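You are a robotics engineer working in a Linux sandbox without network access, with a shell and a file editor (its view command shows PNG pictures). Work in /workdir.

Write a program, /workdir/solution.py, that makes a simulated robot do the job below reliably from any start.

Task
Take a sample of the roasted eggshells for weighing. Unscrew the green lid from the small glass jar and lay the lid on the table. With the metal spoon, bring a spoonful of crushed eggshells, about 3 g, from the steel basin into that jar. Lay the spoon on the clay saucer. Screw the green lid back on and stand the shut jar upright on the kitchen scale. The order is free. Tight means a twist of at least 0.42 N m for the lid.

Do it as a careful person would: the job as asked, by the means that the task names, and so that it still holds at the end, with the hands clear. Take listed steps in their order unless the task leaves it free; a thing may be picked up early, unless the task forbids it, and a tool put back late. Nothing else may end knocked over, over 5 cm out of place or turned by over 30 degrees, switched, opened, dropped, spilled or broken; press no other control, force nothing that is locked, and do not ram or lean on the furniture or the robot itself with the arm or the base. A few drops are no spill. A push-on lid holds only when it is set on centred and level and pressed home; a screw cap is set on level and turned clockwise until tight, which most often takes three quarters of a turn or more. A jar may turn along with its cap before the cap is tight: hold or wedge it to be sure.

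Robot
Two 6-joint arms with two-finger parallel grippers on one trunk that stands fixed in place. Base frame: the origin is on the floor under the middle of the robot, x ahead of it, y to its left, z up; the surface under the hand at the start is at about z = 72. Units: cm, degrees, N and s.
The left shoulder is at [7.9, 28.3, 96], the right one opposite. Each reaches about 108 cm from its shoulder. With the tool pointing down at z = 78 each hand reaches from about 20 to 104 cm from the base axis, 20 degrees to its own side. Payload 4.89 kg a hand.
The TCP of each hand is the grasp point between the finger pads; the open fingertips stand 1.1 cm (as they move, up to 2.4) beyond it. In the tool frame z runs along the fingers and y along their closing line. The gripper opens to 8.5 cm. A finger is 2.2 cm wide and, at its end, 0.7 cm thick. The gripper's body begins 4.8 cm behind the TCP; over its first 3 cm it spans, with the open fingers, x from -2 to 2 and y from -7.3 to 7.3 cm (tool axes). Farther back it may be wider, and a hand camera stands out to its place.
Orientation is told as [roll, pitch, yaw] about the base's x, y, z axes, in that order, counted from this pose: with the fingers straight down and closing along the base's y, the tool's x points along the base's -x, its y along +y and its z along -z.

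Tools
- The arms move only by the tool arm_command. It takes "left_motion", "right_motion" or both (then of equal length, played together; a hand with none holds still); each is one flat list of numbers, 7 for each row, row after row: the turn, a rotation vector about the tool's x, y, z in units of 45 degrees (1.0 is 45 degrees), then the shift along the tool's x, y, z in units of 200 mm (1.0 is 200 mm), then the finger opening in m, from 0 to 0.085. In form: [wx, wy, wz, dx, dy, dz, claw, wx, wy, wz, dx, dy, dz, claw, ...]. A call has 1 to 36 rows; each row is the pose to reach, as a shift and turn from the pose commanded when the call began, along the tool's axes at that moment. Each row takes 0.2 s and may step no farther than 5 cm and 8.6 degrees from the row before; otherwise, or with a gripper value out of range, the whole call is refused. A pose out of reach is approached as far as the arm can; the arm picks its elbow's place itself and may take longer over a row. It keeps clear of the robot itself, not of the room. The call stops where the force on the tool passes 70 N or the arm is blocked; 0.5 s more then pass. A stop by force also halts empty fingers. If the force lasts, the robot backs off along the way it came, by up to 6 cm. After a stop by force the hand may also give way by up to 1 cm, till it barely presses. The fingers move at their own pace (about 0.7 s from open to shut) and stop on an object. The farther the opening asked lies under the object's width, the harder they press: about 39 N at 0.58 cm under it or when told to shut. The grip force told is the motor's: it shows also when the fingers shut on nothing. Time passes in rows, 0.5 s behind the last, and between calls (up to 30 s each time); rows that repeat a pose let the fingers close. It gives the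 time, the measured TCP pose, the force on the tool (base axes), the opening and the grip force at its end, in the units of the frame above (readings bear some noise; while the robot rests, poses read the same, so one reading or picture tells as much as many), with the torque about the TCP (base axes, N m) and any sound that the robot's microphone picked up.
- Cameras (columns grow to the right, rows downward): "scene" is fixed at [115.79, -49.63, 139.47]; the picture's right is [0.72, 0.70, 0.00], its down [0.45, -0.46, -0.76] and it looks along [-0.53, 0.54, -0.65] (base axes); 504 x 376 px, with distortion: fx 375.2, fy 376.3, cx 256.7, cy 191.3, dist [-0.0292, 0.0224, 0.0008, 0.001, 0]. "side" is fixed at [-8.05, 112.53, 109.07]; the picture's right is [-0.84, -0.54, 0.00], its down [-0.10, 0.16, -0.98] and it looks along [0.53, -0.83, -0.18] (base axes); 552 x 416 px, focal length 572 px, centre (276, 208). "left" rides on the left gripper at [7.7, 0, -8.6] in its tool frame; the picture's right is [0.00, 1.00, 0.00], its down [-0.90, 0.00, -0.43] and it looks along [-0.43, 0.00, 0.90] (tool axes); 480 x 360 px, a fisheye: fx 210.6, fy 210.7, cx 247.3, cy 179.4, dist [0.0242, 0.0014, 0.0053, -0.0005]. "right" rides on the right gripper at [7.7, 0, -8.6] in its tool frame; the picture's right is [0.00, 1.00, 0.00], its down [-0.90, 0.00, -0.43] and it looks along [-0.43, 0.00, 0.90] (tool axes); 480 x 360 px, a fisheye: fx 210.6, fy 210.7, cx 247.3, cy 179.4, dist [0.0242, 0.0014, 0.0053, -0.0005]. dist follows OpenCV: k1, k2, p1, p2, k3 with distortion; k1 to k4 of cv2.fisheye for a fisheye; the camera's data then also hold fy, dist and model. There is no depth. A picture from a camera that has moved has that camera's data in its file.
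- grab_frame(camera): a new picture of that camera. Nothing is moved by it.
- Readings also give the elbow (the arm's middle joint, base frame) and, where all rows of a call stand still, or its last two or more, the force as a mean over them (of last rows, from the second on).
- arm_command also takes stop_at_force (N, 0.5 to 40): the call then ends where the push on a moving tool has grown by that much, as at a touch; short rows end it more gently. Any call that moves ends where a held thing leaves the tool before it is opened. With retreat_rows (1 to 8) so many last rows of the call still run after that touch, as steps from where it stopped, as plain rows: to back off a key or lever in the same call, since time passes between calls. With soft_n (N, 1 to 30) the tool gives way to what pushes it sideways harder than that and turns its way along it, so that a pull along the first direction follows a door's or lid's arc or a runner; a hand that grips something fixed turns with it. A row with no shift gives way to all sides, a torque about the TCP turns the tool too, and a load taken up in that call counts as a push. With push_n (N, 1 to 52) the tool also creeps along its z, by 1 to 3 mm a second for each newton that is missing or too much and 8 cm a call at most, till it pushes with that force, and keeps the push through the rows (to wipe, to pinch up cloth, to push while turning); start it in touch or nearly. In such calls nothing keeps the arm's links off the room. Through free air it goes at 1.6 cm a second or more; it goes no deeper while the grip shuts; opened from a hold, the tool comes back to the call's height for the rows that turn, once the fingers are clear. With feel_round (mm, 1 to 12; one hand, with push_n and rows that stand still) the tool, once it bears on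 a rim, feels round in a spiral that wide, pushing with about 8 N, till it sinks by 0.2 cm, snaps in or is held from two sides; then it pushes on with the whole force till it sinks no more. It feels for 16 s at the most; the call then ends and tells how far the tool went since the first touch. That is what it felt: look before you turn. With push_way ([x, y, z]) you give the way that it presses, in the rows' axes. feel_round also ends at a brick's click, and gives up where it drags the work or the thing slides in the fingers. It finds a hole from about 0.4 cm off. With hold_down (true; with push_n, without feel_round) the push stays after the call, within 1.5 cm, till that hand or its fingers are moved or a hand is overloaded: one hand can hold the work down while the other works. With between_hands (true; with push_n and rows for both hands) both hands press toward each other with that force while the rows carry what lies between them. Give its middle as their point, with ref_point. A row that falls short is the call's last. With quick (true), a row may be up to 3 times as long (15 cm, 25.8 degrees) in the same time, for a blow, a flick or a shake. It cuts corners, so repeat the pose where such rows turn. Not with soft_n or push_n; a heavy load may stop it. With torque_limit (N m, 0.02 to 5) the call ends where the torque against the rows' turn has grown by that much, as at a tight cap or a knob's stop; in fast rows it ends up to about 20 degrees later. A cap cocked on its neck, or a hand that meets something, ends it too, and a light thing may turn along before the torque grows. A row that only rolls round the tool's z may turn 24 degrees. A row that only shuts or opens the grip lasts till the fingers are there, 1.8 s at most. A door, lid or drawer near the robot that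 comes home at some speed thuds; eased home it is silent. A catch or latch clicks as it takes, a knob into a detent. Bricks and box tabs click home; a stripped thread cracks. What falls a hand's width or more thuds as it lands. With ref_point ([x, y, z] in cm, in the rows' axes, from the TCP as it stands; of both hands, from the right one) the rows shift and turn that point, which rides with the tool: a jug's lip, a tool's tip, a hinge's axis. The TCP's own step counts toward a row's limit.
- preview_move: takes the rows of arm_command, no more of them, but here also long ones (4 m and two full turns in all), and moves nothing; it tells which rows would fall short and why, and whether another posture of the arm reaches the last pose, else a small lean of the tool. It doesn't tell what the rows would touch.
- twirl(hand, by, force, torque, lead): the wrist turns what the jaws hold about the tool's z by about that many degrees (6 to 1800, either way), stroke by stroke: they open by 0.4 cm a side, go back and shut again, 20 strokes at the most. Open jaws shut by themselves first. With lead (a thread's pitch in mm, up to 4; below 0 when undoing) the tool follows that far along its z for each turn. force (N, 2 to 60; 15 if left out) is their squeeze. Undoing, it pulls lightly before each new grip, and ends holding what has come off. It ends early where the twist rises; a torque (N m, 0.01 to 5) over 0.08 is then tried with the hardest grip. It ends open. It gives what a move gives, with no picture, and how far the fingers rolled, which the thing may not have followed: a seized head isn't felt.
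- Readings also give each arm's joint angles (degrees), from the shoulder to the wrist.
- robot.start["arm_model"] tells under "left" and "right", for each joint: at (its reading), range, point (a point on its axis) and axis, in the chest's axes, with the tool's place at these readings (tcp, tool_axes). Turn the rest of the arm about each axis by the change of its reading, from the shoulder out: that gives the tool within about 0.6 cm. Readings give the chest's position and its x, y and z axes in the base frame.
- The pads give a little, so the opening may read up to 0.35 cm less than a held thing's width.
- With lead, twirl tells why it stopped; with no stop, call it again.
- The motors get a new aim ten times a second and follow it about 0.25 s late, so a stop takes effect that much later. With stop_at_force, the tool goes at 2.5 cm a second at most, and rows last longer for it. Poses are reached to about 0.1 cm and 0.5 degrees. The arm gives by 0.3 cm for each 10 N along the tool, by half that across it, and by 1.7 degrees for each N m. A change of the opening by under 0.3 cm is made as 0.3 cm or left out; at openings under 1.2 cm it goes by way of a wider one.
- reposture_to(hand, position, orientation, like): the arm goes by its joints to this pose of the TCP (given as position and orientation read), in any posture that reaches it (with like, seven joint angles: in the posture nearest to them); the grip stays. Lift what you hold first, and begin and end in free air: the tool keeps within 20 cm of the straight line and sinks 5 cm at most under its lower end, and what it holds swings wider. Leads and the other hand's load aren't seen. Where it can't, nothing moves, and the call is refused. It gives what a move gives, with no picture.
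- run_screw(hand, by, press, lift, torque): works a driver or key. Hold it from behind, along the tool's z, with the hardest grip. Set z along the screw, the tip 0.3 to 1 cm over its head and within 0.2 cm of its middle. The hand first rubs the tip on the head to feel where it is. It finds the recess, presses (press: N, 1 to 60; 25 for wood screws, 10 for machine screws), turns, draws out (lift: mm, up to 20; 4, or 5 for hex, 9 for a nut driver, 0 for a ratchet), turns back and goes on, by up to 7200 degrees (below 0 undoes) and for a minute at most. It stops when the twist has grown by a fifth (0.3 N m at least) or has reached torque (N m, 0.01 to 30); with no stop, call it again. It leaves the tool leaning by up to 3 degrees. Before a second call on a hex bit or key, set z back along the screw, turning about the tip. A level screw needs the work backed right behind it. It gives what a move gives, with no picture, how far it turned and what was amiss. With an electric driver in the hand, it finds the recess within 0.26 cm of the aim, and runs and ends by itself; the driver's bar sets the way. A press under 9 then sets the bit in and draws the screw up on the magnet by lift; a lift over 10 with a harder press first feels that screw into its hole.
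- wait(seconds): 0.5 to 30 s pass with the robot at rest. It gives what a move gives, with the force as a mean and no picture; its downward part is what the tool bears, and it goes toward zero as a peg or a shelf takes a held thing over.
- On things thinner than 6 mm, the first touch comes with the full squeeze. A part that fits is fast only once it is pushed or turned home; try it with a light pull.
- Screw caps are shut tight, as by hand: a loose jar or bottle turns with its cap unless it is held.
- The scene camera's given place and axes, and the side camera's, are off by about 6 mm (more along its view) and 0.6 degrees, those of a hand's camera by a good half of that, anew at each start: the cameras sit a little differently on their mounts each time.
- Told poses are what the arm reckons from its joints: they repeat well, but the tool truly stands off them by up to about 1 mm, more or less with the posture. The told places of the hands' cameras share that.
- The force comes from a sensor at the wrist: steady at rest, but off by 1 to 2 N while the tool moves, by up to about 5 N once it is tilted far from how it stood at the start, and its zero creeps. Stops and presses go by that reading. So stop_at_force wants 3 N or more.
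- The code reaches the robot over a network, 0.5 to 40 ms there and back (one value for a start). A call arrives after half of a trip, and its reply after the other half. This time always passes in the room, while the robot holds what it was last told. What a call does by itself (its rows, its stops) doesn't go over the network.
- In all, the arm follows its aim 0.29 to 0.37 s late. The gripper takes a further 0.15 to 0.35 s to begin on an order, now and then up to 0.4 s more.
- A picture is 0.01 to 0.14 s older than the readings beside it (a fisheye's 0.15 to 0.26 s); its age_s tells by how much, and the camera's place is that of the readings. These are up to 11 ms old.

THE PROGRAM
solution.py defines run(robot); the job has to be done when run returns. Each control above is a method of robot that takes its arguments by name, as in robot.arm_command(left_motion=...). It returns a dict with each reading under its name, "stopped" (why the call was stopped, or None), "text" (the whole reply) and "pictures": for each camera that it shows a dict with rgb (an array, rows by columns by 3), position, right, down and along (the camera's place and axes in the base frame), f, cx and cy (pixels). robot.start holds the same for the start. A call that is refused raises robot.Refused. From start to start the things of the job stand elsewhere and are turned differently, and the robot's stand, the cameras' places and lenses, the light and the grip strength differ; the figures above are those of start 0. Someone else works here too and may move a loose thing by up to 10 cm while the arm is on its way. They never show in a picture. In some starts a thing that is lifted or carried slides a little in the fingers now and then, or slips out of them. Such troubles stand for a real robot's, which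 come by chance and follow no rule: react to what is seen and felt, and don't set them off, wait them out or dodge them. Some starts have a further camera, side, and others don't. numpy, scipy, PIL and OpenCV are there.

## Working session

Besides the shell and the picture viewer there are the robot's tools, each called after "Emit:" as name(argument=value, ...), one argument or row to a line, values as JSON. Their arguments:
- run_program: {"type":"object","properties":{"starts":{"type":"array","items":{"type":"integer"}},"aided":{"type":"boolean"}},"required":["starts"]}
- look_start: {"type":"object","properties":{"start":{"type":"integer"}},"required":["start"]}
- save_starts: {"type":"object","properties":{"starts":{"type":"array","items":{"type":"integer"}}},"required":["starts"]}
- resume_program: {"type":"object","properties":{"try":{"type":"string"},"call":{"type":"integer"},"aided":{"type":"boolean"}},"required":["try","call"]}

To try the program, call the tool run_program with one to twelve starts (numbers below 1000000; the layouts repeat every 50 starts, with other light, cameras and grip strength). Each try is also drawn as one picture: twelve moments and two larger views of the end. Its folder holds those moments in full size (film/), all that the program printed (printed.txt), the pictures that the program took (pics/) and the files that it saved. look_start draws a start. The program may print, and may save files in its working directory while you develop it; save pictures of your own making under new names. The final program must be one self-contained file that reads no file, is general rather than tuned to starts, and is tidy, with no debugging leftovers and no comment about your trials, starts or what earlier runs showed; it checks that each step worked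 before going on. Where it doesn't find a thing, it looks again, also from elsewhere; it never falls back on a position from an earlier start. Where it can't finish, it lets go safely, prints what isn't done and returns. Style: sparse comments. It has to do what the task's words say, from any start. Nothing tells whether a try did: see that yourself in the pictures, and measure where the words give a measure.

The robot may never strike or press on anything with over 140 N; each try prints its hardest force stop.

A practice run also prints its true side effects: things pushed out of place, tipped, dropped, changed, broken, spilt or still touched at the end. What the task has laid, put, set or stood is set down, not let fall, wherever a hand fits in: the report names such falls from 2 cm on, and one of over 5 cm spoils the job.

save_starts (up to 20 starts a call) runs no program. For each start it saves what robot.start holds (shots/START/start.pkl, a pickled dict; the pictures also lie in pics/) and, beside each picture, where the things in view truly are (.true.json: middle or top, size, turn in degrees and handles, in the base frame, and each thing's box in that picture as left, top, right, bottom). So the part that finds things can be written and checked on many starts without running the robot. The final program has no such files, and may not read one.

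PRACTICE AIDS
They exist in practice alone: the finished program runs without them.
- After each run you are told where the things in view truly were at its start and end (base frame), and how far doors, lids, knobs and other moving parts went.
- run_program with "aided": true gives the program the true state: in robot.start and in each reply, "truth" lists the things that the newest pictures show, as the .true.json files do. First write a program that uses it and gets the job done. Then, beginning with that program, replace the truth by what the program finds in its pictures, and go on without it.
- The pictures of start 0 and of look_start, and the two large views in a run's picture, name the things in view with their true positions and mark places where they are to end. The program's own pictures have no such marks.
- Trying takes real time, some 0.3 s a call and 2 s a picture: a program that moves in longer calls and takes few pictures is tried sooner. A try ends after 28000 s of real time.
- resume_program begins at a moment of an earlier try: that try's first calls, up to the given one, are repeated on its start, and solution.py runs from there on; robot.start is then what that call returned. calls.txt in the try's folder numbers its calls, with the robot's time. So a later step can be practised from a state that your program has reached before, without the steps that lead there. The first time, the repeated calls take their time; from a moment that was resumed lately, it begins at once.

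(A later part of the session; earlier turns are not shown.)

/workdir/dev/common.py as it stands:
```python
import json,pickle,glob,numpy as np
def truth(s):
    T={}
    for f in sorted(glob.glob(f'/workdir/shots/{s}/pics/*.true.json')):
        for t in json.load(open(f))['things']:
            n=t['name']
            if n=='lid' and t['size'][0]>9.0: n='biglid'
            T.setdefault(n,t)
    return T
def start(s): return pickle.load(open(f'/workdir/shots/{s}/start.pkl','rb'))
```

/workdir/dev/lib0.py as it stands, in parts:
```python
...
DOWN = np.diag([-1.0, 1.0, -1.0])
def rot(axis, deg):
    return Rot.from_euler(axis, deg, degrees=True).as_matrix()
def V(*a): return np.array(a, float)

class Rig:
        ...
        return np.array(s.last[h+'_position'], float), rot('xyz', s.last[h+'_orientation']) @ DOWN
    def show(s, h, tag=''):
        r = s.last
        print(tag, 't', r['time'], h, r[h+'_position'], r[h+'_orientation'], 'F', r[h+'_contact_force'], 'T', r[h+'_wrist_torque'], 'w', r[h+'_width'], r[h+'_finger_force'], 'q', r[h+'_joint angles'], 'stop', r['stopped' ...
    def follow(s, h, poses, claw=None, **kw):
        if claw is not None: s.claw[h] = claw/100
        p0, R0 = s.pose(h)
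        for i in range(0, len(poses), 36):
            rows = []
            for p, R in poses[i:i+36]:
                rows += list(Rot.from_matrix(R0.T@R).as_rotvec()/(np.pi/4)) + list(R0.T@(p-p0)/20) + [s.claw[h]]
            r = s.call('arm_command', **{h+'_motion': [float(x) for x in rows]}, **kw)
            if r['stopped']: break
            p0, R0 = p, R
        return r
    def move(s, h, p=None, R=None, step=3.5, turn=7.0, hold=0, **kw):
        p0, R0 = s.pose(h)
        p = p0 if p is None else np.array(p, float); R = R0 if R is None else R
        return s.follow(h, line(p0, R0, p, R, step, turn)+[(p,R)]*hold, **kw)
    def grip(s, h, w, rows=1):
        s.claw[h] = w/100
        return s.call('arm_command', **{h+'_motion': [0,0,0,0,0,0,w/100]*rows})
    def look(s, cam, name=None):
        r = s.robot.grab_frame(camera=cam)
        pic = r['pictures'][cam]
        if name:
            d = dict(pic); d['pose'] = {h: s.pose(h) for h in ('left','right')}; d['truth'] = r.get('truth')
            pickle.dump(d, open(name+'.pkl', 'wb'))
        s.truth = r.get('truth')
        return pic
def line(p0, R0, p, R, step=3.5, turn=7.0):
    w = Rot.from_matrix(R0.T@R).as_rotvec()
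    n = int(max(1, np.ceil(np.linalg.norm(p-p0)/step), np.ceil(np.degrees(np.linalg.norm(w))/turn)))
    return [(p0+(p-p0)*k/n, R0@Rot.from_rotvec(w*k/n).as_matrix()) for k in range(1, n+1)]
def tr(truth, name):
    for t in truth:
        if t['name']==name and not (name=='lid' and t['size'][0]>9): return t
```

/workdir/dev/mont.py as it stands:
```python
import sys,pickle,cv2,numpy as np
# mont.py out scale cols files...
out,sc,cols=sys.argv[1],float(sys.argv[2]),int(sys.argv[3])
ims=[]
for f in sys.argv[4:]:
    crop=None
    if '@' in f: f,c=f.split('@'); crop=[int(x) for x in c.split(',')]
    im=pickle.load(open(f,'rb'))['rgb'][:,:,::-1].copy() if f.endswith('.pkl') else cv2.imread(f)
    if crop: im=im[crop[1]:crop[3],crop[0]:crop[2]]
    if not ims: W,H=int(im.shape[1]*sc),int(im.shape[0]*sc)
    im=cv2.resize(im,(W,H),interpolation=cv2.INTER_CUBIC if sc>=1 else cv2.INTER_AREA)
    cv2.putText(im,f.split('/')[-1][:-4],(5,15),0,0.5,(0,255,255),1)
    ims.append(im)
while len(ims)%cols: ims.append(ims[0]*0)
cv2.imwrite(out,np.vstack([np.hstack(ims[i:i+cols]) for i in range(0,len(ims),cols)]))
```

View /workdir/dev/m.png

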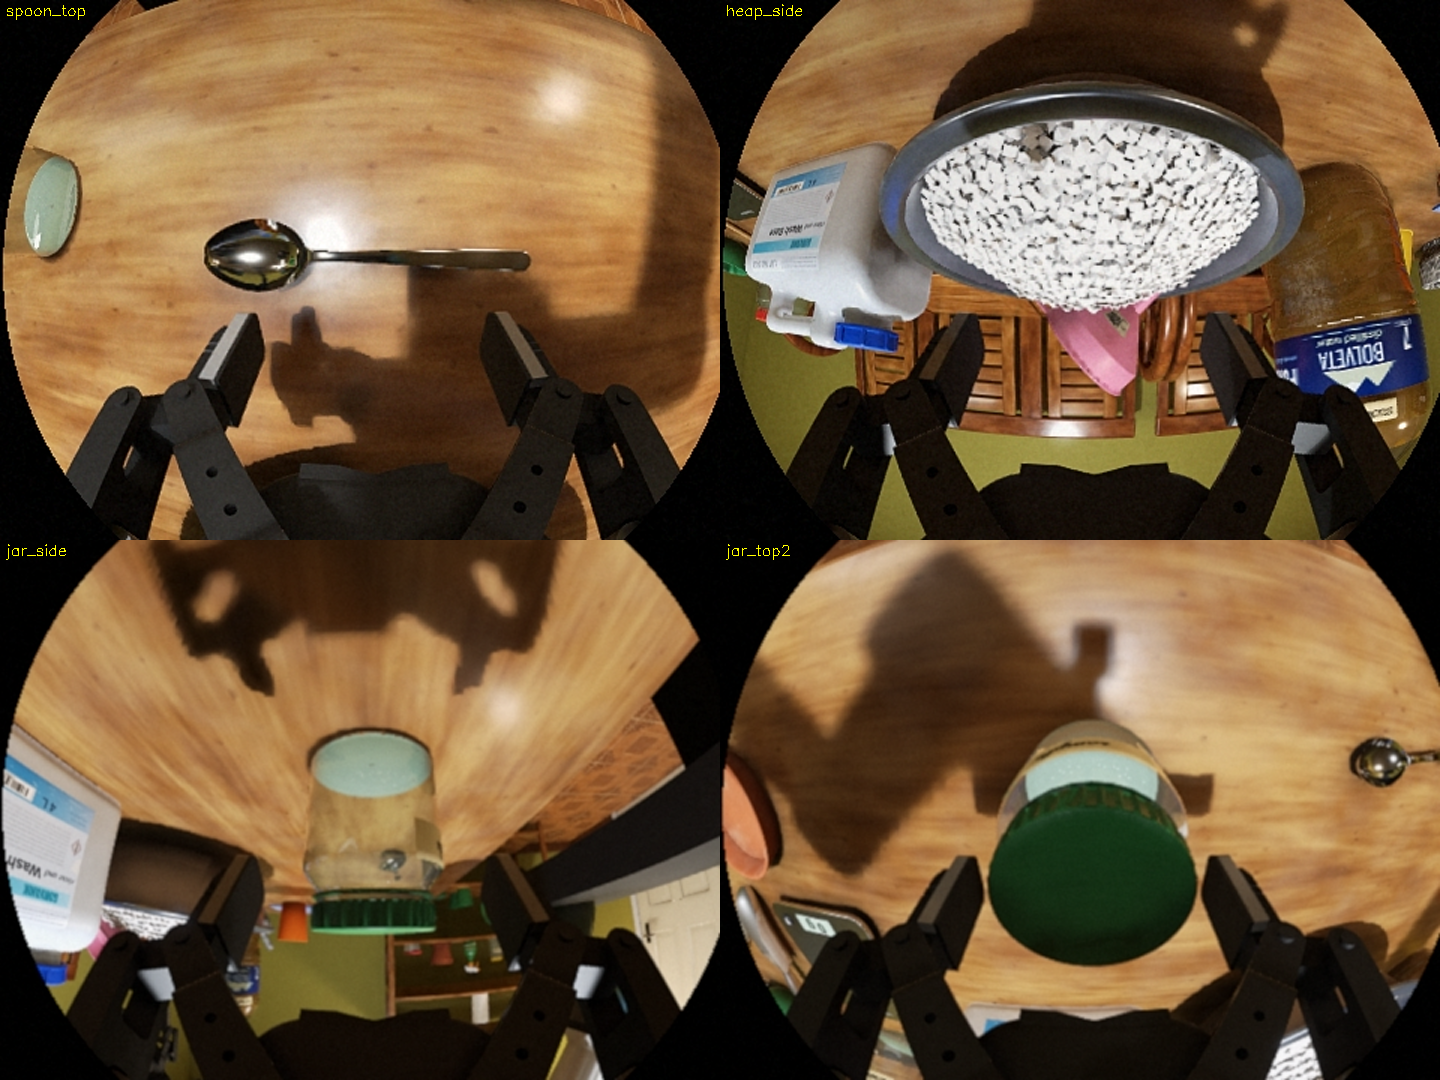

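```bash
cd /workdir/dev; cat > cam.py <<'E'
import numpy as np, cv2, pickle
def project(pic, P):
    d = np.asarray(P, float) - pic['position']
    x, y, z = d @ pic['right'], d @ pic['down'], d @ pic['along']
    k = list(pic.get('dist', [0]*5))
    if pic.get('model') == 'fisheye':
        r = np.hypot(x, y) + 1e-12
        t = np.arctan2(r, z)
        s = t*(1+k[0]*t**2+k[1]*t**4+k[2]*t**6+k[3]*t**8)/r
        u, v = x*s, y*s
    else:
        a, b = x/np.maximum(z,1e-3), y/np.maximum(z,1e-3); r2 = a*a+b*b
        s = 1+k[0]*r2+k[1]*r2**2+k[4]*r2**3
        u = a*s+2*k[2]*a*b+k[3]*(r2+2*a*a); v = b*s+k[2]*(r2+2*b*b)+2*k[3]*a*b
    return np.stack([pic['cx']+pic['f']*u, pic['cy']+pic.get('fy', pic['f'])*v], -1)
def rays(pic, uv):
    uv=np.asarray(uv,float)
    u=(uv[...,0]-pic['cx'])/pic['f']; v=(uv[...,1]-pic['cy'])/pic.get('fy',pic['f'])
    k = list(pic.get('dist', [0]*5))
    if pic.get('model')=='fisheye':
        td=np.hypot(u,v)+1e-12; t=td.copy()
        for _ in range(12): t=td/(1+k[0]*t**2+k[1]*t**4+k[2]*t**6+k[3]*t**8)
        x,y,z=u/td*np.sin(t),v/td*np.sin(t),np.cos(t)
    else:
        a,b=u,v
        for _ in range(10):
            r2=a*a+b*b; s=1+k[0]*r2+k[1]*r2**2+k[4]*r2**3
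            a,b=(u-2*k[2]*a*b-k[3]*(r2+2*a*a))/s,(v-k[2]*(r2+2*b*b)-2*k[3]*a*b)/s
        n=np.sqrt(a*a+b*b+1); x,y,z=a/n,b/n,1/n
    return x[...,None]*pic['right']+y[...,None]*pic['down']+z[...,None]*pic['along']
def sample(pic,P):
    uv=project(pic,P).astype(np.float32)
    return cv2.remap(pic['rgb'],uv[...,0],uv[...,1],cv2.INTER_CUBIC)
def load(f): return pickle.load(open(f,'rb'))
def plane(pic,o,a,b,ra,rb,ppc=40,grid=True):
    A,B=np.meshgrid(np.arange(ra[0],ra[1],1/ppc),np.arange(rb[1],rb[0],-1/ppc))
    im=sample(pic,np.array(o)+A[...,None]*np.array(a)+B[...,None]*np.array(b))[:,:,::-1].copy()
    if grid:
        for i in range(int(np.ceil(ra[0])),int(ra[1])+1):
            for j in range(int(np.ceil(rb[0])),int(rb[1])+1):
                cv2.circle(im,(int((i-ra[0])*ppc),int((rb[1]-j)*ppc)),1,(255,0,255) if i and j else (255,255,0),-1)
            cv2.putText(im,str(i),(int((i-ra[0])*ppc),10),0,0.35,(0,255,255),1)
        for j in range(int(np.ceil(rb[0])),int(rb[1])+1): cv2.putText(im,str(j),(0,int((rb[1]-j)*ppc)),0,0.35,(0,255,255),1)
    return im
E
python3 -c "
from cam import *
R='../runs/003_start28/'
p=load(R+'jar_side.pkl'); print(p['position'])
im=plane(p,[42.5,4,72],[1,0,0],[0,0,1],(-7,7),(-3,13),50)
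p=load(R+'spoon_top.pkl'); t=[t for t in p['truth'] if t['name']=='spoon'][0]; print(t,p['position'])
a=np.radians(t['yaw']); ax=np.array([np.cos(a),np.sin(a),0]); ay=np.array([-np.sin(a),np.cos(a),0])
i2=plane(p,t['centre'],ax,ay,(-11,11),(-4,4),50)
p=load(R+'spoon_side.pkl'); t=[t for t in p['truth'] if t['name']=='spoon'][0]; print(t,p['position'])
a=np.radians(t['yaw']); ax=np.array([np.cos(a),np.sin(a),0]); ay=np.array([-np.sin(a),np.cos(a),0])
i3=plane(p,t['centre'],ax,[0,0,1],(-11,11),(-4,4),50)
cv2.imwrite('m.png',np.hstack([im,np.vstack([i2,i3])]))
for n in 'heap_side heap_a heap_b jar_side jar_top jar_held'.split():
    print(n,[t for t in load(R+n+'.pkl')['truth'] if t['name']=='spoon'])
"
```

```text
[ 42.45 -15.56  83.65]
{'name': 'spoon', 'centre': [41.8, 32.5, 72.9], 'size': [18.9, 3.9, 1.8], 'yaw': -90.0, 'tilt': 8, 'foot_top_z': [71.7, 74.1], 'handles': [[41.8, 35.1, 72.9]]} [47.46 30.36 90.12]
{'name': 'spoon', 'centre': [38.9, 33.1, 72.9], 'size': [18.9, 3.9, 1.8], 'yaw': -82.0, 'tilt': 17, 'foot_top_z': [71.4, 74.4], 'handles': [[38.5, 35.7, 72.9]]} [33.79 30.45 82.78]
heap_side [{'name': 'spoon', 'centre': [38.9, 33.1, 72.9], 'size': [18.9, 3.9, 1.8], 'yaw': -82.0, 'tilt': 17, 'foot_top_z': [71.4, 74.4], 'handles': [[38.5, 35.7, 72.9]]}]
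heap_a [{'name': 'spoon', 'centre': [38.9, 33.1, 72.9], 'size': [18.9, 3.9, 1.8], 'yaw': -82.0, 'tilt': 17, 'foot_top_z': [71.4, 74.4], 'handles': [[38.5, 35.7, 72.9]]}]
heap_b [{'name': 'spoon', 'centre': [38.9, 33.1, 72.9], 'size': [18.9, 3.9, 1.8], 'yaw': -82.0, 'tilt': 17, 'foot_top_z': [71.4, 74.4], 'handles': [[38.5, 35.7, 72.9]]}]
jar_side [{'name': 'spoon', 'centre': [38.9, 33.1, 72.9], 'size': [18.9, 3.9, 1.8], 'yaw': -82.0, 'tilt': 17, 'foot_top_z': [71.4, 74.4], 'handles': [[38.5, 35.7, 72.9]]}]
jar_top [{'name': 'spoon', 'centre': [38.9, 33.1, 72.9], 'size': [18.9, 3.9, 1.8], 'yaw': -82.0, 'tilt': 17, 'foot_top_z': [71.4, 74.4], 'handles': [[38.5, 35.7, 72.9]]}]
jar_held [{'name': 'spoon', 'centre': [38.9, 33.1, 72.9], 'size': [18.9, 3.9, 1.8], 'yaw': -82.0, 'tilt': 17, 'foot_top_z': [71.4, 74.4], 'handles': [[38.5, 35.7, 72.9]]}]
```

View /workdir/dev/m.png

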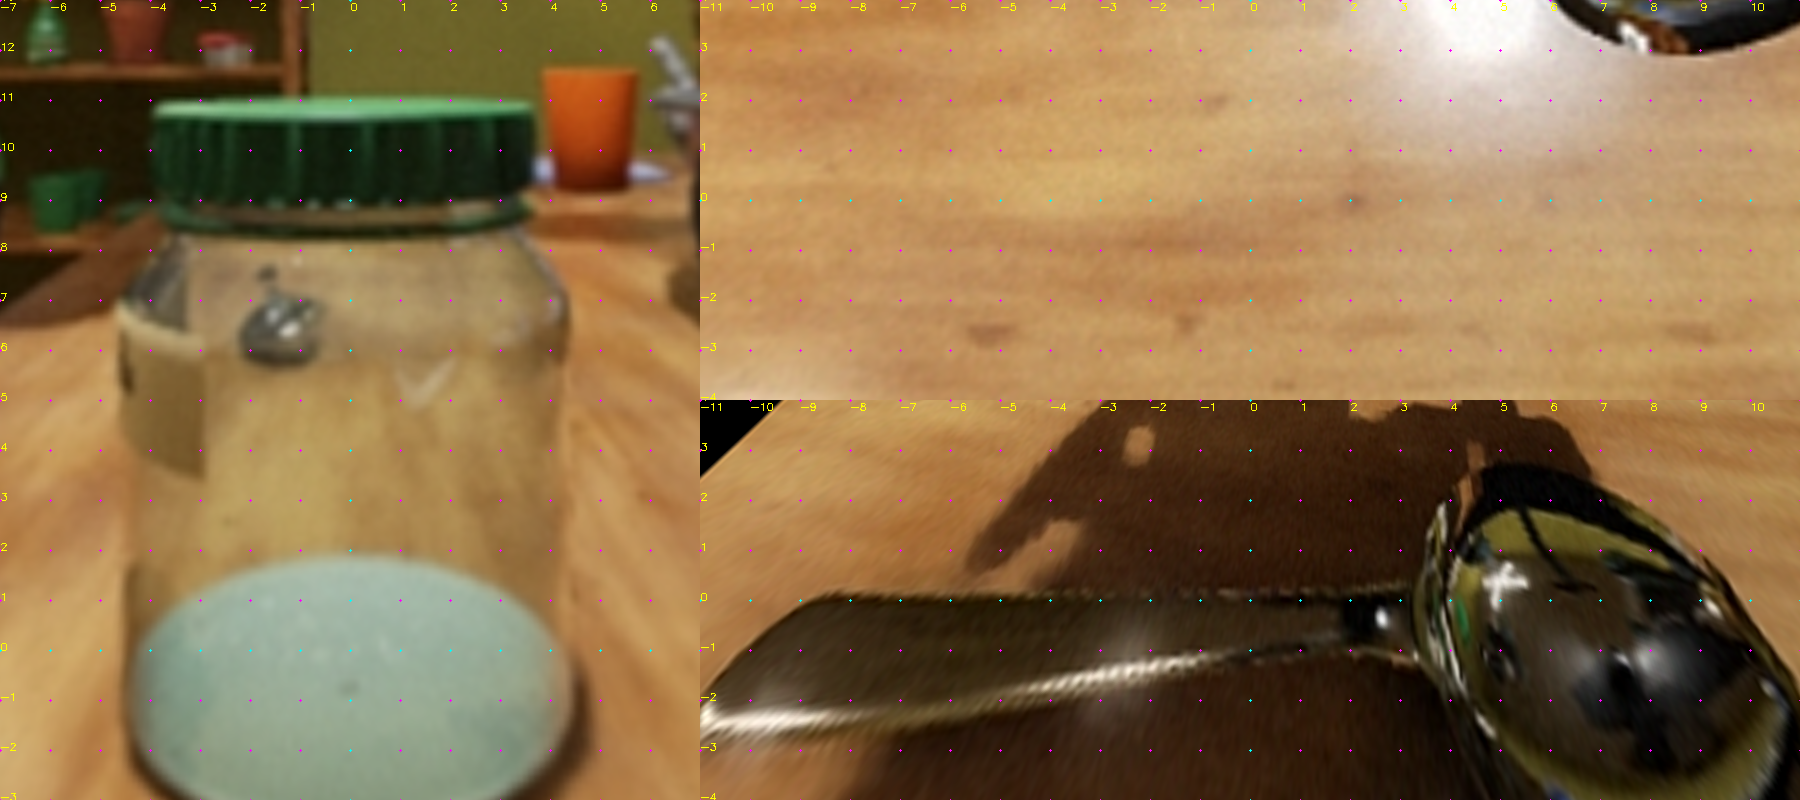

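```bash
cd /workdir/dev; python3 - <<'E'
s=open('lib0.py').read()
a=s.index("    def show"); b=s.index("    def follow")
s=s[:a]+'''    def show(s, hs, tag=''):
        r = s.last
        for h in (['left','right'] if hs=='both' else [hs]):
            print(tag, 't', r['time'], h[0], r[h+'_position'], r[h+'_orientation'], 'F', r[h+'_contact_force'], 'T', r[h+'_wrist_torque'], 'w', r[h+'_width'], r[h+'_finger_force'])
        x=[l for l in r['text'].split('\\n') if not l.startswith(('left_','right_','time','chest','left joints','right joints','truth'))]
        if x: print('    ', x)
    def true(s, *names):
        s.look('scene')
        for n in names:
            t = tr(s.truth, n)
            print('    TRUE', {k:v for k,v in t.items() if k not in ('size','box')} if t else None)
'''+s[b:]
open('lib0.py','w').write(s)
E
cat > e2.py <<'E'
def run(robot):
    g = Rig(robot)
    T = robot.start['truth']
    jar = V(*tr(T,'sample jar')['centre'])
    hd = 100; u = rot('z',hd)@V(1,0,0)
    Rr = rot('z',hd)@rot('y',-60)@DOWN
    P = lambda back,z: V(jar[0],jar[1],z)-u*back
    g.move('left', [50,35,100], DOWN)
    g.move('right', P(4,92), Rr); g.show('right'); print(g.last['right_joint angles'])
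    g.move('right', P(4,80), Rr); g.show('right')
    g.move('right', P(4,77.5), Rr, stop_at_force=4); g.show('right')
    g.look('right','side_a')
    g.move('right', P(2.6,77.5), Rr, step=0.5); g.show('right')
    g.grip('right',7.7); g.show('right','chord')
    g.grip('right',8.5); g.show('right')
    g.true('sample jar')
    g.move('right', P(1.0,77.5), Rr, step=0.4); g.show('right')
    g.grip('right',0); g.show('right','grip'); print(g.last['right_joint angles'])
    g.true('sample jar')
    g.look('right','side_b')
    L = lambda a: rot('z',hd-180+a)@DOWN
    g.move('left', P(0,92), L(0)); g.show('left'); print(g.last['left_joint angles'])
    g.look('left','top_a')
    g.move('left', P(0,85), L(0)); g.show('left')
    g.move('left', P(0,83.2), L(0), stop_at_force=4); g.show('both')
    g.look('side','s1')
    for a in (-20,-35,-45):
        g.move('left', P(0,83.2), L(a), stop_at_force=4); g.show('both',a)
    g.look('side','s2')
    z=83.2
    for k in range(3):
        g.grip('left',0); g.show('both','grip')
        for a in ((-43,-41,-38,-34,-25,-10,10,30,45) if k==0 else (0,45)):
            g.move('left', P(0,z), L(a), turn=4 if k==0 else 8); g.show('left',a)
        g.show('right')
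        g.true('sample jar','lid')
        if k==0: g.look('side','s3')
        g.grip('left',8.5)
        g.move('left', P(0,z), L(-45)); g.show('left')
E
cat lib0.py e2.py > ../solution.py
```

```text
(no output)
```

Emit:
run_program(
  starts=[28],
  aided=true,
)

```text
start 28: the program ran to its end; ended at 69 s after 48 calls; force stops 0; side effects: spare jar is still touched; picture: runs/004_start28/film.png
truly, at the start (base frame, cm): sample jar middle [42.5, 4.0, 77.4], turned -78.0 degrees; spoon middle [47.6, 30.4, 72.9], turned -92.0 degrees; steel basin middle [75.0, 30.0, 77.3], turned -90.0 degrees; plant saucer middle [44.2, -33.9, 73.4], turned -107.0 degrees; kitchen scale pan top [68.3, -26.5, 73.8], turned -88.0 degrees; blue canister cap middle [75.8, 7.6, 90.7], turned -87.0 degrees; lid middle [42.5, 4.0, 82.4], turned -78.0 degrees; kitchen scale tare button middle [58.1, -32.3, 73.9], slid to -0.0 (shut 0.0, open 0.2); funnel middle [87.1, 33.6, 84.3], turned -115.0 degrees; plastic canister middle [76.2, 0.0, 81.9], turned -87.0 degrees; kitchen scale middle [66.5, -26.5, 72.9], turned -88.0 degrees; hand scoop middle [66.5, -43.5, 74.1], turned -4.0 degrees; big vinegar bottle middle [78.1, 59.3, 91.3], turned -46.0 degrees; lid middle [91.5, -30.0, 88.4], turned -105.0 degrees
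truly, at the end (base frame, cm): sample jar middle [42.5, 4.0, 77.4], turned -79.0 degrees; spoon middle [47.6, 30.4, 72.9], turned -92.0 degrees; steel basin middle [75.0, 30.0, 77.3], turned -90.0 degrees; plant saucer middle [44.2, -33.9, 73.4], turned -107.0 degrees; kitchen scale pan top [68.3, -26.5, 73.8], turned -88.0 degrees; lid middle [42.5, 4.0, 82.7], turned -167.0 degrees; plastic canister middle [76.2, 0.0, 81.9], turned -87.0 degrees; blue canister cap middle [75.8, 7.6, 90.7], turned -87.0 degrees; kitchen scale middle [66.5, -26.5, 72.9], turned -88.0 degrees; kitchen scale tare button middle [58.1, -32.3, 73.9], slid to -0.0 (shut 0.0, open 0.2)
truly, parts that move: kitchen scale tare button slides from 0 (shut) to 2 (open) mm: -0 at the start, -0 to -0 on the way, -0 at the end
6, -0.7, 15.5] T [0.09, -0.14, -0.1] w 7.07 35.6
10 t 36.6 l [42.54, 4.01, 83.32] [0.1, 0.0, -70.0] F [0.1, -1.1, 16.8] T [0.17, -0.16, -0.09] w 7.07 36.0
30 t 38.5 l [42.54, 4.01, 83.34] [0.1, 0.0, -49.8] F [0.4, 0.2, 20.2] T [0.09, -0.26, -0.1] w 7.07 35.9
45 t 40.0 l [42.56, 4.02, 83.36] [0.0, 0.3, -35.1] F [0.3, 0.6, 25.4] T [0.19, -0.15, -0.1] w 7.07 36.0
 t 40.0 r [42.66, 3.09, 77.49] [0.1, -60.1, 100.2] F [0.1, 2.6, 1.4] T [-0.37, -0.11, -0.08] w 8.33 36.0
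    TRUE {'name': 'sample jar', 'centre': [42.5, 4.1, 77.4], 'yaw': -78.0, 'tilt': 0, 'foot_top_z': [72.0, 82.8]}
    TRUE {'name': 'lid', 'centre': [42.5, 4.1, 82.5], 'yaw': 11.0, 'tilt': 0, 'foot_top_z': [81.7, 83.2]}
 t 45.5 l [42.29, 4.12, 82.23] [-0.4, -0.6, -124.6] F [0.0, 0.1, 0.6] T [-0.02, -0.03, 0.02] w 8.47 0.0
grip t 47.5 l [42.44, 4.01, 82.38] [-0.1, -0.6, -124.6] F [2.1, -2.3, 3.2] T [-0.26, -0.2, 0.0] w 7.1 35.2
grip t 47.5 r [42.63, 3.09, 77.49] [0.1, -60.1, 100.0] F [-3.4, 2.2, 1.8] T [-0.18, -0.02, 0.01] w 8.33 36.1
0 t 49.4 l [42.44, 4.01, 82.69] [0.1, 0.1, -80.5] F [4.4, -2.4, -10.0] T [-0.22, -0.34, -0.08] w 7.1 35.7
45 t 51.3 l [42.5, 4.03, 82.92] [0.2, 0.0, -34.8] F [5.8, -3.0, -17.1] T [0.03, -0.54, -0.09] w 7.1 35.7
 t 51.3 r [42.58, 3.13, 77.91] [-0.1, -60.4, 100.3] F [-6.8, 4.3, 15.1] T [-0.29, -0.03, 0.04] w 8.33 35.3
    TRUE {'name': 'sample jar', 'centre': [42.4, 4.1, 77.8], 'yaw': -78.0, 'tilt': 0, 'foot_top_z': [72.4, 83.3]}
    TRUE {'name': 'lid', 'centre': [42.4, 4.1, 83.0], 'yaw': 101.0, 'tilt': 0, 'foot_top_z': [82.3, 83.8]}
 t 57.3 l [42.4, 4.09, 84.13] [-0.3, -0.4, -125.0] F [0.2, -0.6, 0.5] T [0.08, 0.02, -0.01] w 8.5 0.0
grip t 59.3 l [42.46, 4.04, 84.25] [0.0, -0.3, -125.0] F [2.9, -1.6, 1.7] T [-0.15, -0.16, 0.0] w 7.1 35.9
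grip t 59.3 r [42.62, 3.07, 77.47] [0.1, -60.1, 99.8] F [-2.5, 2.8, 1.5] T [-0.34, -0.14, -0.07] w 8.33 35.4
0 t 61.2 l [42.5, 4.0, 84.28] [0.0, 0.0, -80.0] F [-2.5, 4.4, 30.1] T [0.04, 0.19, -0.1] w 7.1 35.7
45 t 63.1 l [42.61, 3.94, 83.53] [0.3, -0.2, -35.4] F [-2.2, 2.7, 37.3] T [-0.05, -0.04, -0.24] w 7.03 35.2
 t 63.1 r [42.64, 3.05, 77.46] [0.1, -60.1, 99.9] F [0.6, 1.2, 0.6] T [-0.31, -0.1, -0.22] w 8.33 35.8
    TRUE {'name': 'sample jar', 'centre': [42.5, 4.0, 77.4], 'yaw': -79.0, 'tilt': 0, 'foot_top_z': [72.0, 82.8]}
    TRUE {'name': 'lid', 'centre': [42.5, 4.0, 82.7], 'yaw': -167.0, 'tilt': 0, 'foot_top_z': [81.9, 83.4]}
 t 68.6 l [42.3, 4.12, 81.69] [-0.5, 0.0, -124.3] F [-0.1, 1.1, 1.7] T [-0.02, -0.09, 0.06] w 8.5 0.0
```

```bash
cd /workdir/dev; R=../runs/004_start28; head -36 $R/printed.txt | cut -c1-200; python3 mont.py m.png 1.2 3 $R/{s1,s2,s3,side_a,side_b,top_a}.pkl
```

```text
 t 5.7 r [43.23, 0.08, 91.93] [0.3, -60.0, 99.6] F [-0.2, 1.3, 0.6] T [-0.23, -0.14, -0.04] w 8.5 0.0
[10.8, 17.3, 0.0, 129.4, 148.2, 30.1, -88.2]
 t 7.2 r [43.25, 0.04, 80.03] [-0.5, -59.8, 100.5] F [-0.5, 1.4, 1.1] T [-0.29, -0.16, -0.07] w 8.5 0.0
 t 8.9 r [43.14, 0.04, 77.54] [0.1, -60.1, 100.0] F [-0.5, 1.8, 1.1] T [-0.33, -0.12, -0.09] w 8.5 0.0
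 t 10.2 r [42.99, 1.41, 77.47] [0.1, -60.1, 100.0] F [-0.5, 1.5, 0.9] T [-0.26, -0.13, -0.08] w 8.5 0.2
chord t 11.5 r [42.98, 1.41, 77.47] [0.1, -60.1, 100.0] F [-0.6, 1.5, 0.6] T [-0.25, -0.11, -0.08] w 7.8 2.1
 t 12.8 r [42.98, 1.41, 77.47] [0.1, -60.1, 100.0] F [-0.4, 1.5, 0.8] T [-0.24, -0.12, -0.07] w 8.5 0.1
    TRUE {'name': 'sample jar', 'centre': [42.5, 4.0, 77.4], 'yaw': -78.0, 'tilt': 0, 'foot_top_z': [72.0, 82.8]}
 t 14.5 r [42.7, 3.04, 77.46] [0.1, -60.1, 100.0] F [-0.5, 1.6, 1.0] T [-0.29, -0.17, -0.06] w 8.5 0.0
grip t 16.6 r [42.7, 3.04, 77.47] [0.1, -60.1, 100.0] F [-0.4, 1.2, 1.2] T [-0.3, -0.17, -0.05] w 8.33 35.6
[14.6, 43.4, 0.0, 127.6, 178.7, 30.2, -81.0]
    TRUE {'name': 'sample jar', 'centre': [42.5, 4.0, 77.4], 'yaw': -79.0, 'tilt': 0, 'foot_top_z': [72.0, 82.8]}
 t 19.7 l [42.55, 3.99, 92.08] [0.0, 0.4, -80.1] F [-0.2, 0.2, 0.1] T [-0.04, -0.03, 0.01] w 8.5 0.1
[31.5, 11.2, 0.0, 111.8, 122.8, 90.3, -48.6]
 t 21.0 l [42.55, 3.95, 84.93] [0.1, -0.4, -79.9] F [0.0, 0.1, 0.8] T [-0.02, -0.02, 0.0] w 8.5 0.1
 t 22.4 l [42.47, 4.01, 83.24] [-0.2, 0.0, -79.9] F [0.2, -0.2, 0.9] T [0.01, 0.02, 0.0] w 8.5 0.1
 t 22.4 r [42.7, 3.05, 77.47] [0.1, -60.1, 100.0] F [0.0, 1.6, 1.2] T [-0.3, -0.15, -0.09] w 8.33 35.3
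-20 t 23.7 l [42.52, 4.0, 83.23] [0.1, -0.1, -100.2] F [-0.4, 0.1, 0.6] T [-0.01, -0.08, 0.01] w 8.5 0.0
-20 t 23.7 r [42.7, 3.04, 77.47] [0.1, -60.1, 100.0] F [-0.6, 1.9, 1.1] T [-0.27, -0.17, -0.05] w 8.33 35.8
-35 t 25.0 l [42.53, 4.02, 83.13] [0.1, 0.0, -115.0] F [0.3, 0.2, 0.2] T [-0.02, 0.03, -0.01] w 8.5 0.1
-35 t 25.0 r [42.7, 3.04, 77.47] [0.1, -60.1, 100.0] F [-0.3, 1.7, 1.0] T [-0.26, -0.15, -0.07] w 8.33 35.7
-45 t 26.1 l [42.42, 3.99, 83.19] [-0.1, 0.3, -124.8] F [-0.1, -0.1, -0.1] T [0.0, -0.03, 0.0] w 8.5 0.1
-45 t 26.1 r [42.7, 3.04, 77.47] [0.1, -60.1, 100.0] F [-0.5, 1.6, 1.3] T [-0.26, -0.16, -0.07] w 8.33 35.3
grip t 28.1 l [42.5, 3.96, 83.27] [0.1, 0.2, -124.8] F [0.1, 0.3, 4.0] T [-0.05, -0.01, 0.0] w 7.07 35.7
grip t 28.1 r [42.68, 3.05, 77.47] [0.2, -60.1, 100.0] F [-0.5, 1.4, 1.3] T [-0.4, -0.26, -0.06] w 8.33 35.7
-43 t 29.1 l [42.5, 3.95, 83.28] [0.0, 0.1, -124.1] F [0.0, 0.7, 4.2] T [-0.05, -0.18, -0.41] w 7.07 35.3
-41 t 30.0 l [42.49, 3.97, 83.28] [0.1, 0.0, -121.5] F [-1.1, -1.1, 5.6] T [-0.03, -0.3, -0.8] w 7.07 35.6
-38 t 30.9 l [42.49, 3.98, 83.28] [0.1, 0.0, -118.1] F [-1.3, -1.5, 8.4] T [0.05, -0.25, -0.79] w 7.07 35.7
-34 t 32.0 l [42.49, 3.98, 83.28] [0.1, 0.0, -113.6] F [-2.3, -0.5, 11.3] T [0.02, -0.27, -0.67] w 7.07 36.6
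-25 t 33.3 l [42.5, 3.99, 83.29] [0.1, 0.0, -104.4] F [-3.1, -0.6, 13.1] T [0.07, -0.32, -0.38] w 7.07 35.6
-10 t 34.8 l [42.53, 4.01, 83.31] [0.0, 0.0, -89.8] F [-2.6, -0.7, 15.5] T [0.09, -0.14, -0.1] w 7.07 35.6
10 t 36.6 l [42.54, 4.01, 83.32] [0.1, 0.0, -70.0] F [0.1, -1.1, 16.8] T [0.17, -0.16, -0.09] w 7.07 36.0
30 t 38.5 l [42.54, 4.01, 83.34] [0.1, 0.0, -49.8] F [0.4, 0.2, 20.2] T [0.09, -0.26, -0.1] w 7.07 35.9
45 t 40.0 l [42.56, 4.02, 83.36] [0.0, 0.3, -35.1] F [0.3, 0.6, 25.4] T [0.19, -0.15, -0.1] w 7.07 36.0
 t 40.0 r [42.66, 3.09, 77.49] [0.1, -60.1, 100.2] F [0.1, 2.6, 1.4] T [-0.37, -0.11, -0.08] w 8.33 36.0
    TRUE {'name': 'sample jar', 'centre': [42.5, 4.1, 77.4], 'yaw': -78.0, 'tilt': 0, 'foot_top_z': [72.0, 82.8]}
```

View /workdir/dev/m.png

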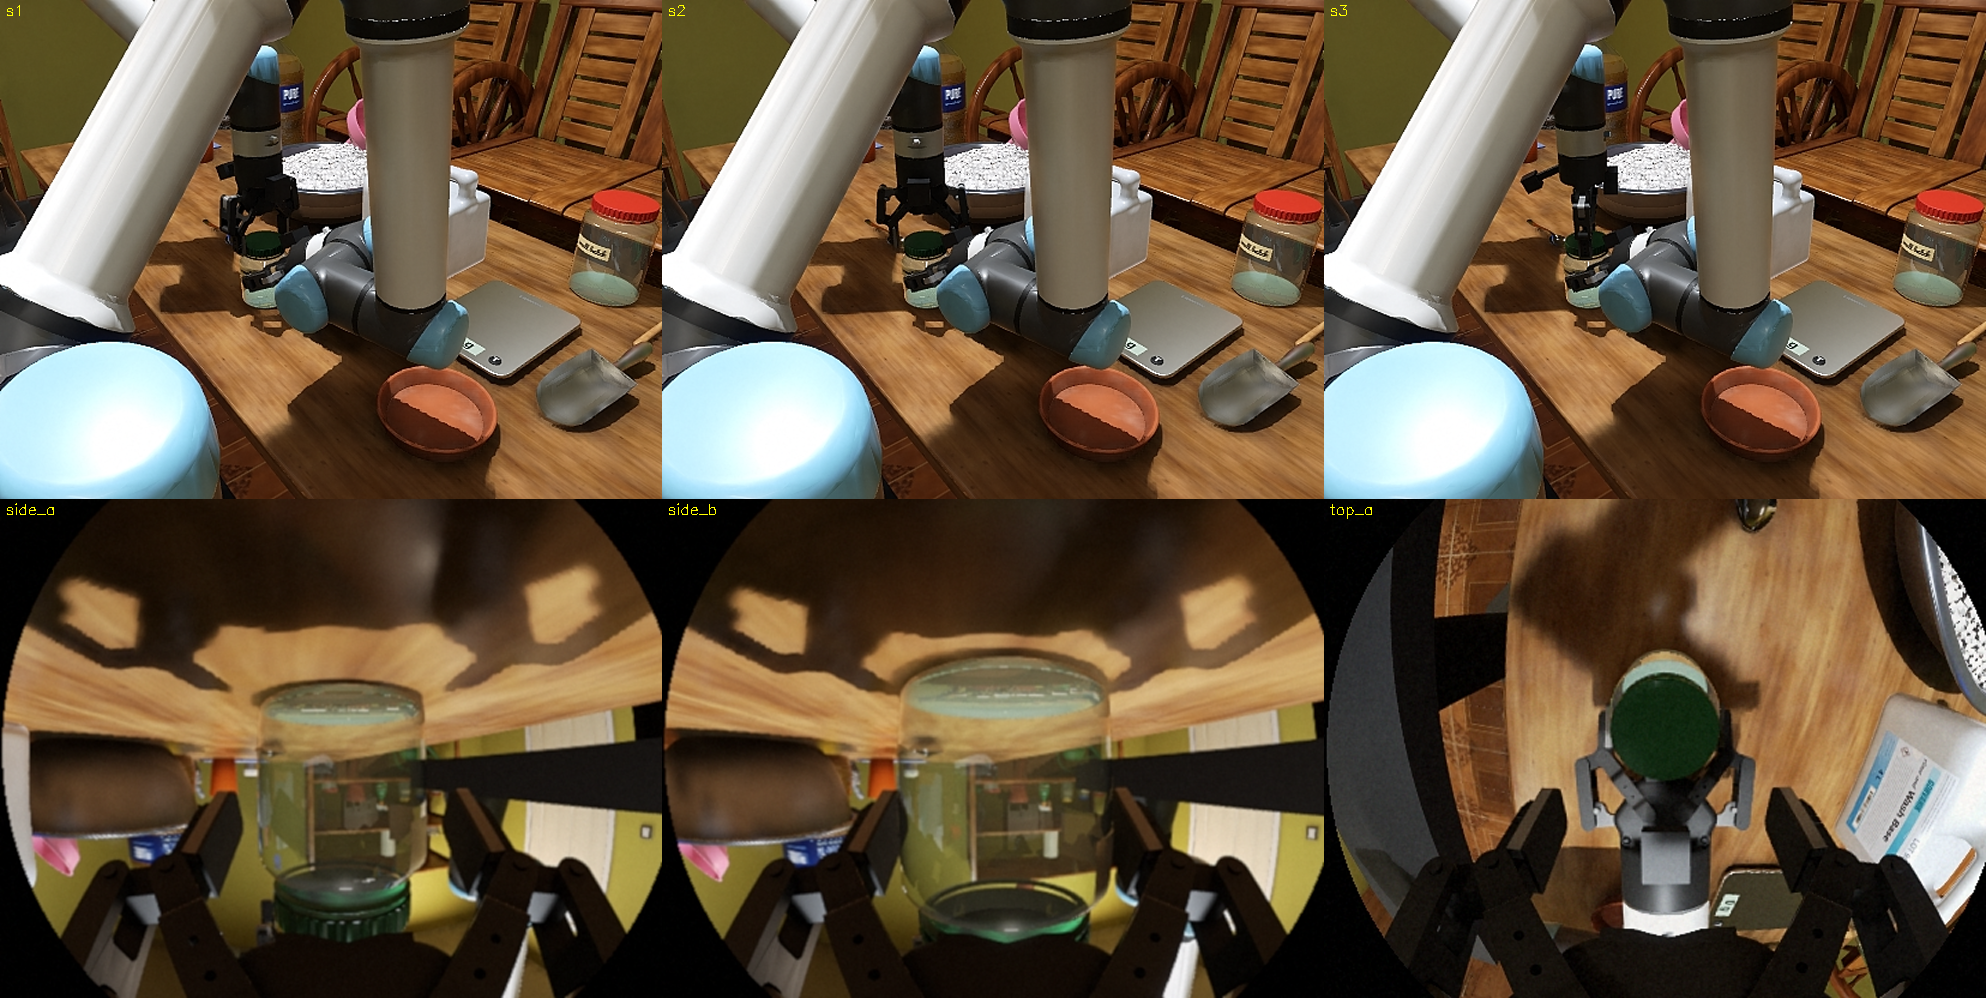

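```bash
cd /workdir/dev; cat > heap.py <<'E'
from cam import *
R='../runs/003_start28/'
a,b=load(R+'heap_a.pkl'),load(R+'heap_b.pkl')
X,Y=np.meshgrid(np.arange(-18,18,0.1)+75,np.arange(-18,18,0.1)+30,indexing='ij')
zs=np.arange(76,90,0.1); S=[]
for z in zs:
    P=np.stack([X,Y,X*0+z],-1)
    A,B=[sample(p,P).mean(2).astype(np.float32) for p in (a,b)]
    A-=cv2.GaussianBlur(A,(0,0),6); B-=cv2.GaussianBlur(B,(0,0),6)
    G=lambda x: cv2.GaussianBlur(x,(0,0),8)
    S.append(G(A*B)/np.sqrt(G(A*A)*G(B*B)+1))
S=np.array(S); Z=zs[S.argmax(0)]
np.set_printoptions(linewidth=200,precision=1,suppress=True)
print(Z[20::20,20::20])
r=np.hypot(X-75,Y-30)
for k in range(17): print(k,np.percentile(Z[(r>k)&(r<k+1)&(X<78)],[10,50,90]))
p=load(R+'spoon_top.pkl')
i2=plane(p,[46.6,31,73.0],[0,-1,0],[1,0,0],(-11,11),(-4,4),50)
s=load(R+'side.pkl')
import common
st=common.start(3); t=common.truth(3)['spoon']
a_=np.radians(t['yaw']); ax=np.array([np.cos(a_),np.sin(a_),0])
i3=plane(st['pictures']['side'],t['centre'],ax,[0,0,1],(-11,11),(-4,4),50)
cv2.imwrite('m.png',np.vstack([i2,i3]))
E
python3 heap.py; python3 -c "
from common import *
print([ (truth(s)['spoon']['tilt']) for s in range(40)])"
```

```text
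[[79.8 82.  82.1 82.2 82.  81.7 80.2 80.2 80.7 80.3 80.3 80.1 82.5 82.6 82.1 84.7 78.8]
 [82.5 82.5 82.5 82.5 80.3 80.7 80.8 80.9 81.2 81.  80.9 80.8 80.4 82.6 82.4 82.1 81.6]
 [82.1 82.4 82.5 80.7 80.9 81.6 81.7 81.8 81.7 81.7 81.5 81.1 80.6 80.3 82.5 88.8 87.3]
 [82.3 82.4 80.5 81.  81.6 82.  82.5 82.4 82.7 82.5 82.1 81.8 81.3 80.8 80.2 78.8 88.9]
 [82.4 80.4 80.9 81.4 82.2 82.7 83.1 83.4 83.4 83.7 83.2 82.5 81.9 81.3 80.4 80.2 77.4]
 [82.3 80.6 81.1 82.1 82.8 83.3 83.9 84.  84.6 84.3 83.8 83.1 82.4 81.6 80.8 80.5 82.2]
 [82.4 81.  81.4 82.4 83.3 83.8 84.7 85.1 85.3 85.2 84.5 83.6 82.9 82.1 81.2 80.6 82.2]
 [80.3 80.9 81.8 82.6 83.2 84.  84.8 85.3 86.  85.1 84.8 84.1 83.3 82.4 81.5 80.8 82.2]
 [80.8 81.1 82.  82.8 83.6 84.3 85.  86.1 86.3 85.8 85.  84.1 83.3 82.2 81.4 80.8 80.3]
 [80.5 81.  81.8 82.8 83.4 84.3 85.2 85.7 86.1 85.7 85.  84.  83.6 82.6 81.5 80.9 82. ]
 [82.3 81.  81.6 82.6 83.6 84.1 84.8 84.8 85.7 85.4 84.6 84.1 83.2 82.1 81.3 80.9 82.4]
 [82.3 80.9 81.2 82.4 83.  83.7 83.4 79.1 89.6 84.6 84.4 83.7 82.8 82.  81.4 82.6 82.3]
 [81.6 80.7 81.  81.7 82.8 84.3 85.  88.8 76.  87.2 85.2 84.7 82.8 81.9 80.8 82.3 82.2]
 [81.  79.8 80.1 82.9 83.3 83.9 84.6 84.5 85.2 86.1 85.  88.6 76.  81.5 80.6 81.3 81. ]
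 [79.6 78.  81.7 82.5 83.1 84.1 85.7 77.6 82.8 82.4 87.8 86.9 87.3 86.8 79.3 88.2 86.6]
 [77.2 76.  81.  81.8 82.9 84.3 84.7 86.9 89.4 85.8 80.  80.4 76.3 89.9 77.5 85.9 85. ]
 [89.4 89.3 89.5 83.8 89.3 84.2 84.3 85.7 88.3 84.  78.6 77.9 89.9 89.6 76.  89.9 88.1]]
0 [86.1 86.3 86.6]
1 [85.8 86.2 86.4]
2 [85.4 85.8 86.1]
3 [85.  85.3 85.7]
4 [84.7 84.9 85.2]
5 [84.2 84.6 84.8]
6 [83.8 84.  84.3]
7 [83.4 83.7 83.9]
8 [83.  83.3 83.5]
9 [82.6 82.8 83.1]
10 [82.1 82.4 82.6]
11 [81.7 81.9 82.2]
12 [81.3 81.5 81.8]
13 [80.9 81.1 81.4]
14 [80.6 80.8 81. ]
15 [80.3 80.6 80.8]
16 [80.  82.2 82.7]
[0, 0, 0, 0, 0, 0, 0, 0, 0, 0, 0, 0, 0, 0, 0, 0, 0, 0, 0, 0, 0, 0, 0, 0, 0, 0, 0, 0, 0, 0, 0, 0, 0, 0, 0, 0, 0, 0, 0, 0]
```

View /workdir/dev/m.png

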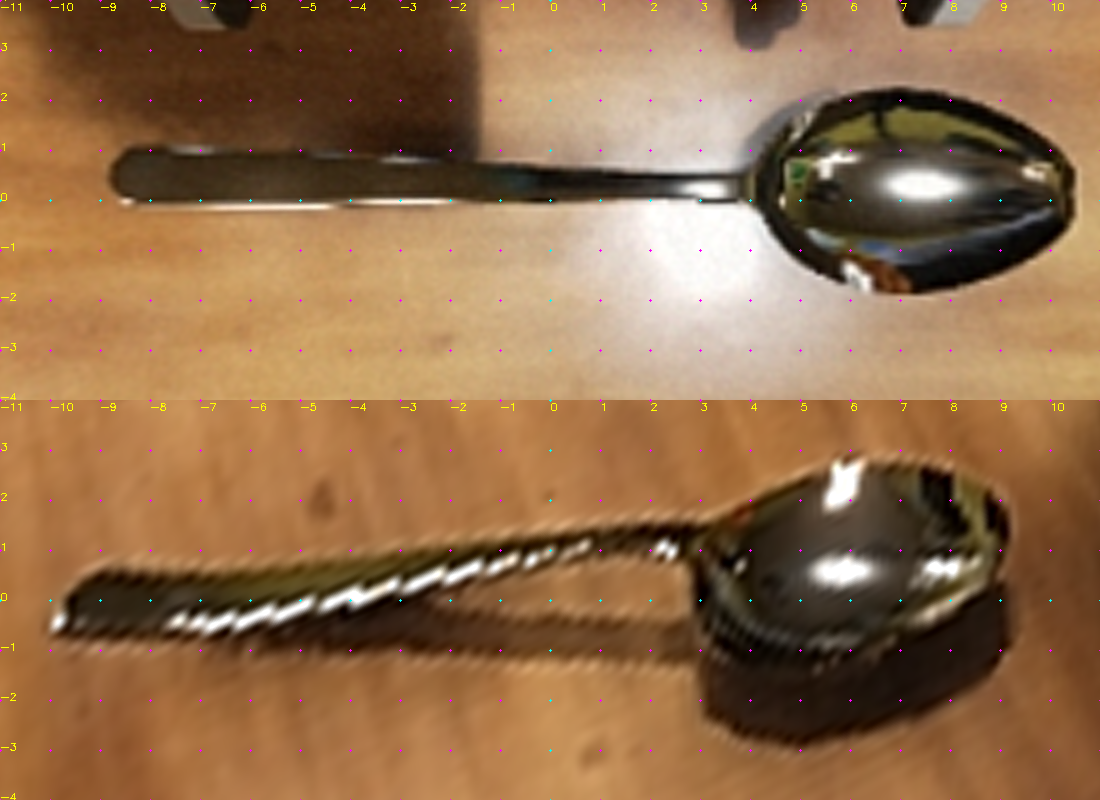

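```bash
cd /workdir/dev; cat > lay.py <<'E'
from common import *
from cam import *
k=8
st=start(8); pic=st['pictures']['scene']; b=np.array(truth(8)['steel basin']['centre'])
im=plane(pic,[b[0],b[1],72],[0,-1,0],[1,0,0],(-50,95),(-65,25),k,grid=False)
st=start(7); pic=st['pictures']['scene']; b=np.array(truth(7)['steel basin']['centre'])
im2=plane(pic,[b[0],b[1],72],[0,-1,0],[1,0,0],(-50,95),(-65,25),k,grid=False)
im[:,:300]=im2[:,:300]
px=lambda d:(int((-d[1]+50)*k),int((25-d[0])*k))
for s in range(40):
    T=truth(s); b=np.array(T['steel basin']['centre'])
    cv2.circle(im,px(T['sample jar']['centre']-b),int(4.2*k),(0,255,0),1)
    cv2.circle(im,px(T['plant saucer']['centre']-b),int(7.5*k),(0,0,255),1)
    a=np.radians(T['spoon']['yaw']); u=np.array([np.cos(a),np.sin(a),0]); c=T['spoon']['centre']-b
    cv2.line(im,px(c-9.4*u),px(c+9.4*u),(255,255,0),1); cv2.circle(im,px(c+6.3*u),2*k,(255,255,0),1)
for x in range(-60,30,10):
    for y in range(-90,60,10):
        cv2.circle(im,px((x,y)),2,(255,255,255),-1)
        if x==20 or y==40: cv2.putText(im,f'{x},{y}',px((x,y)),0,0.4,(255,255,255))
cv2.imwrite('m.png',im)
E
python3 lay.py
```

```text
(no output)
```

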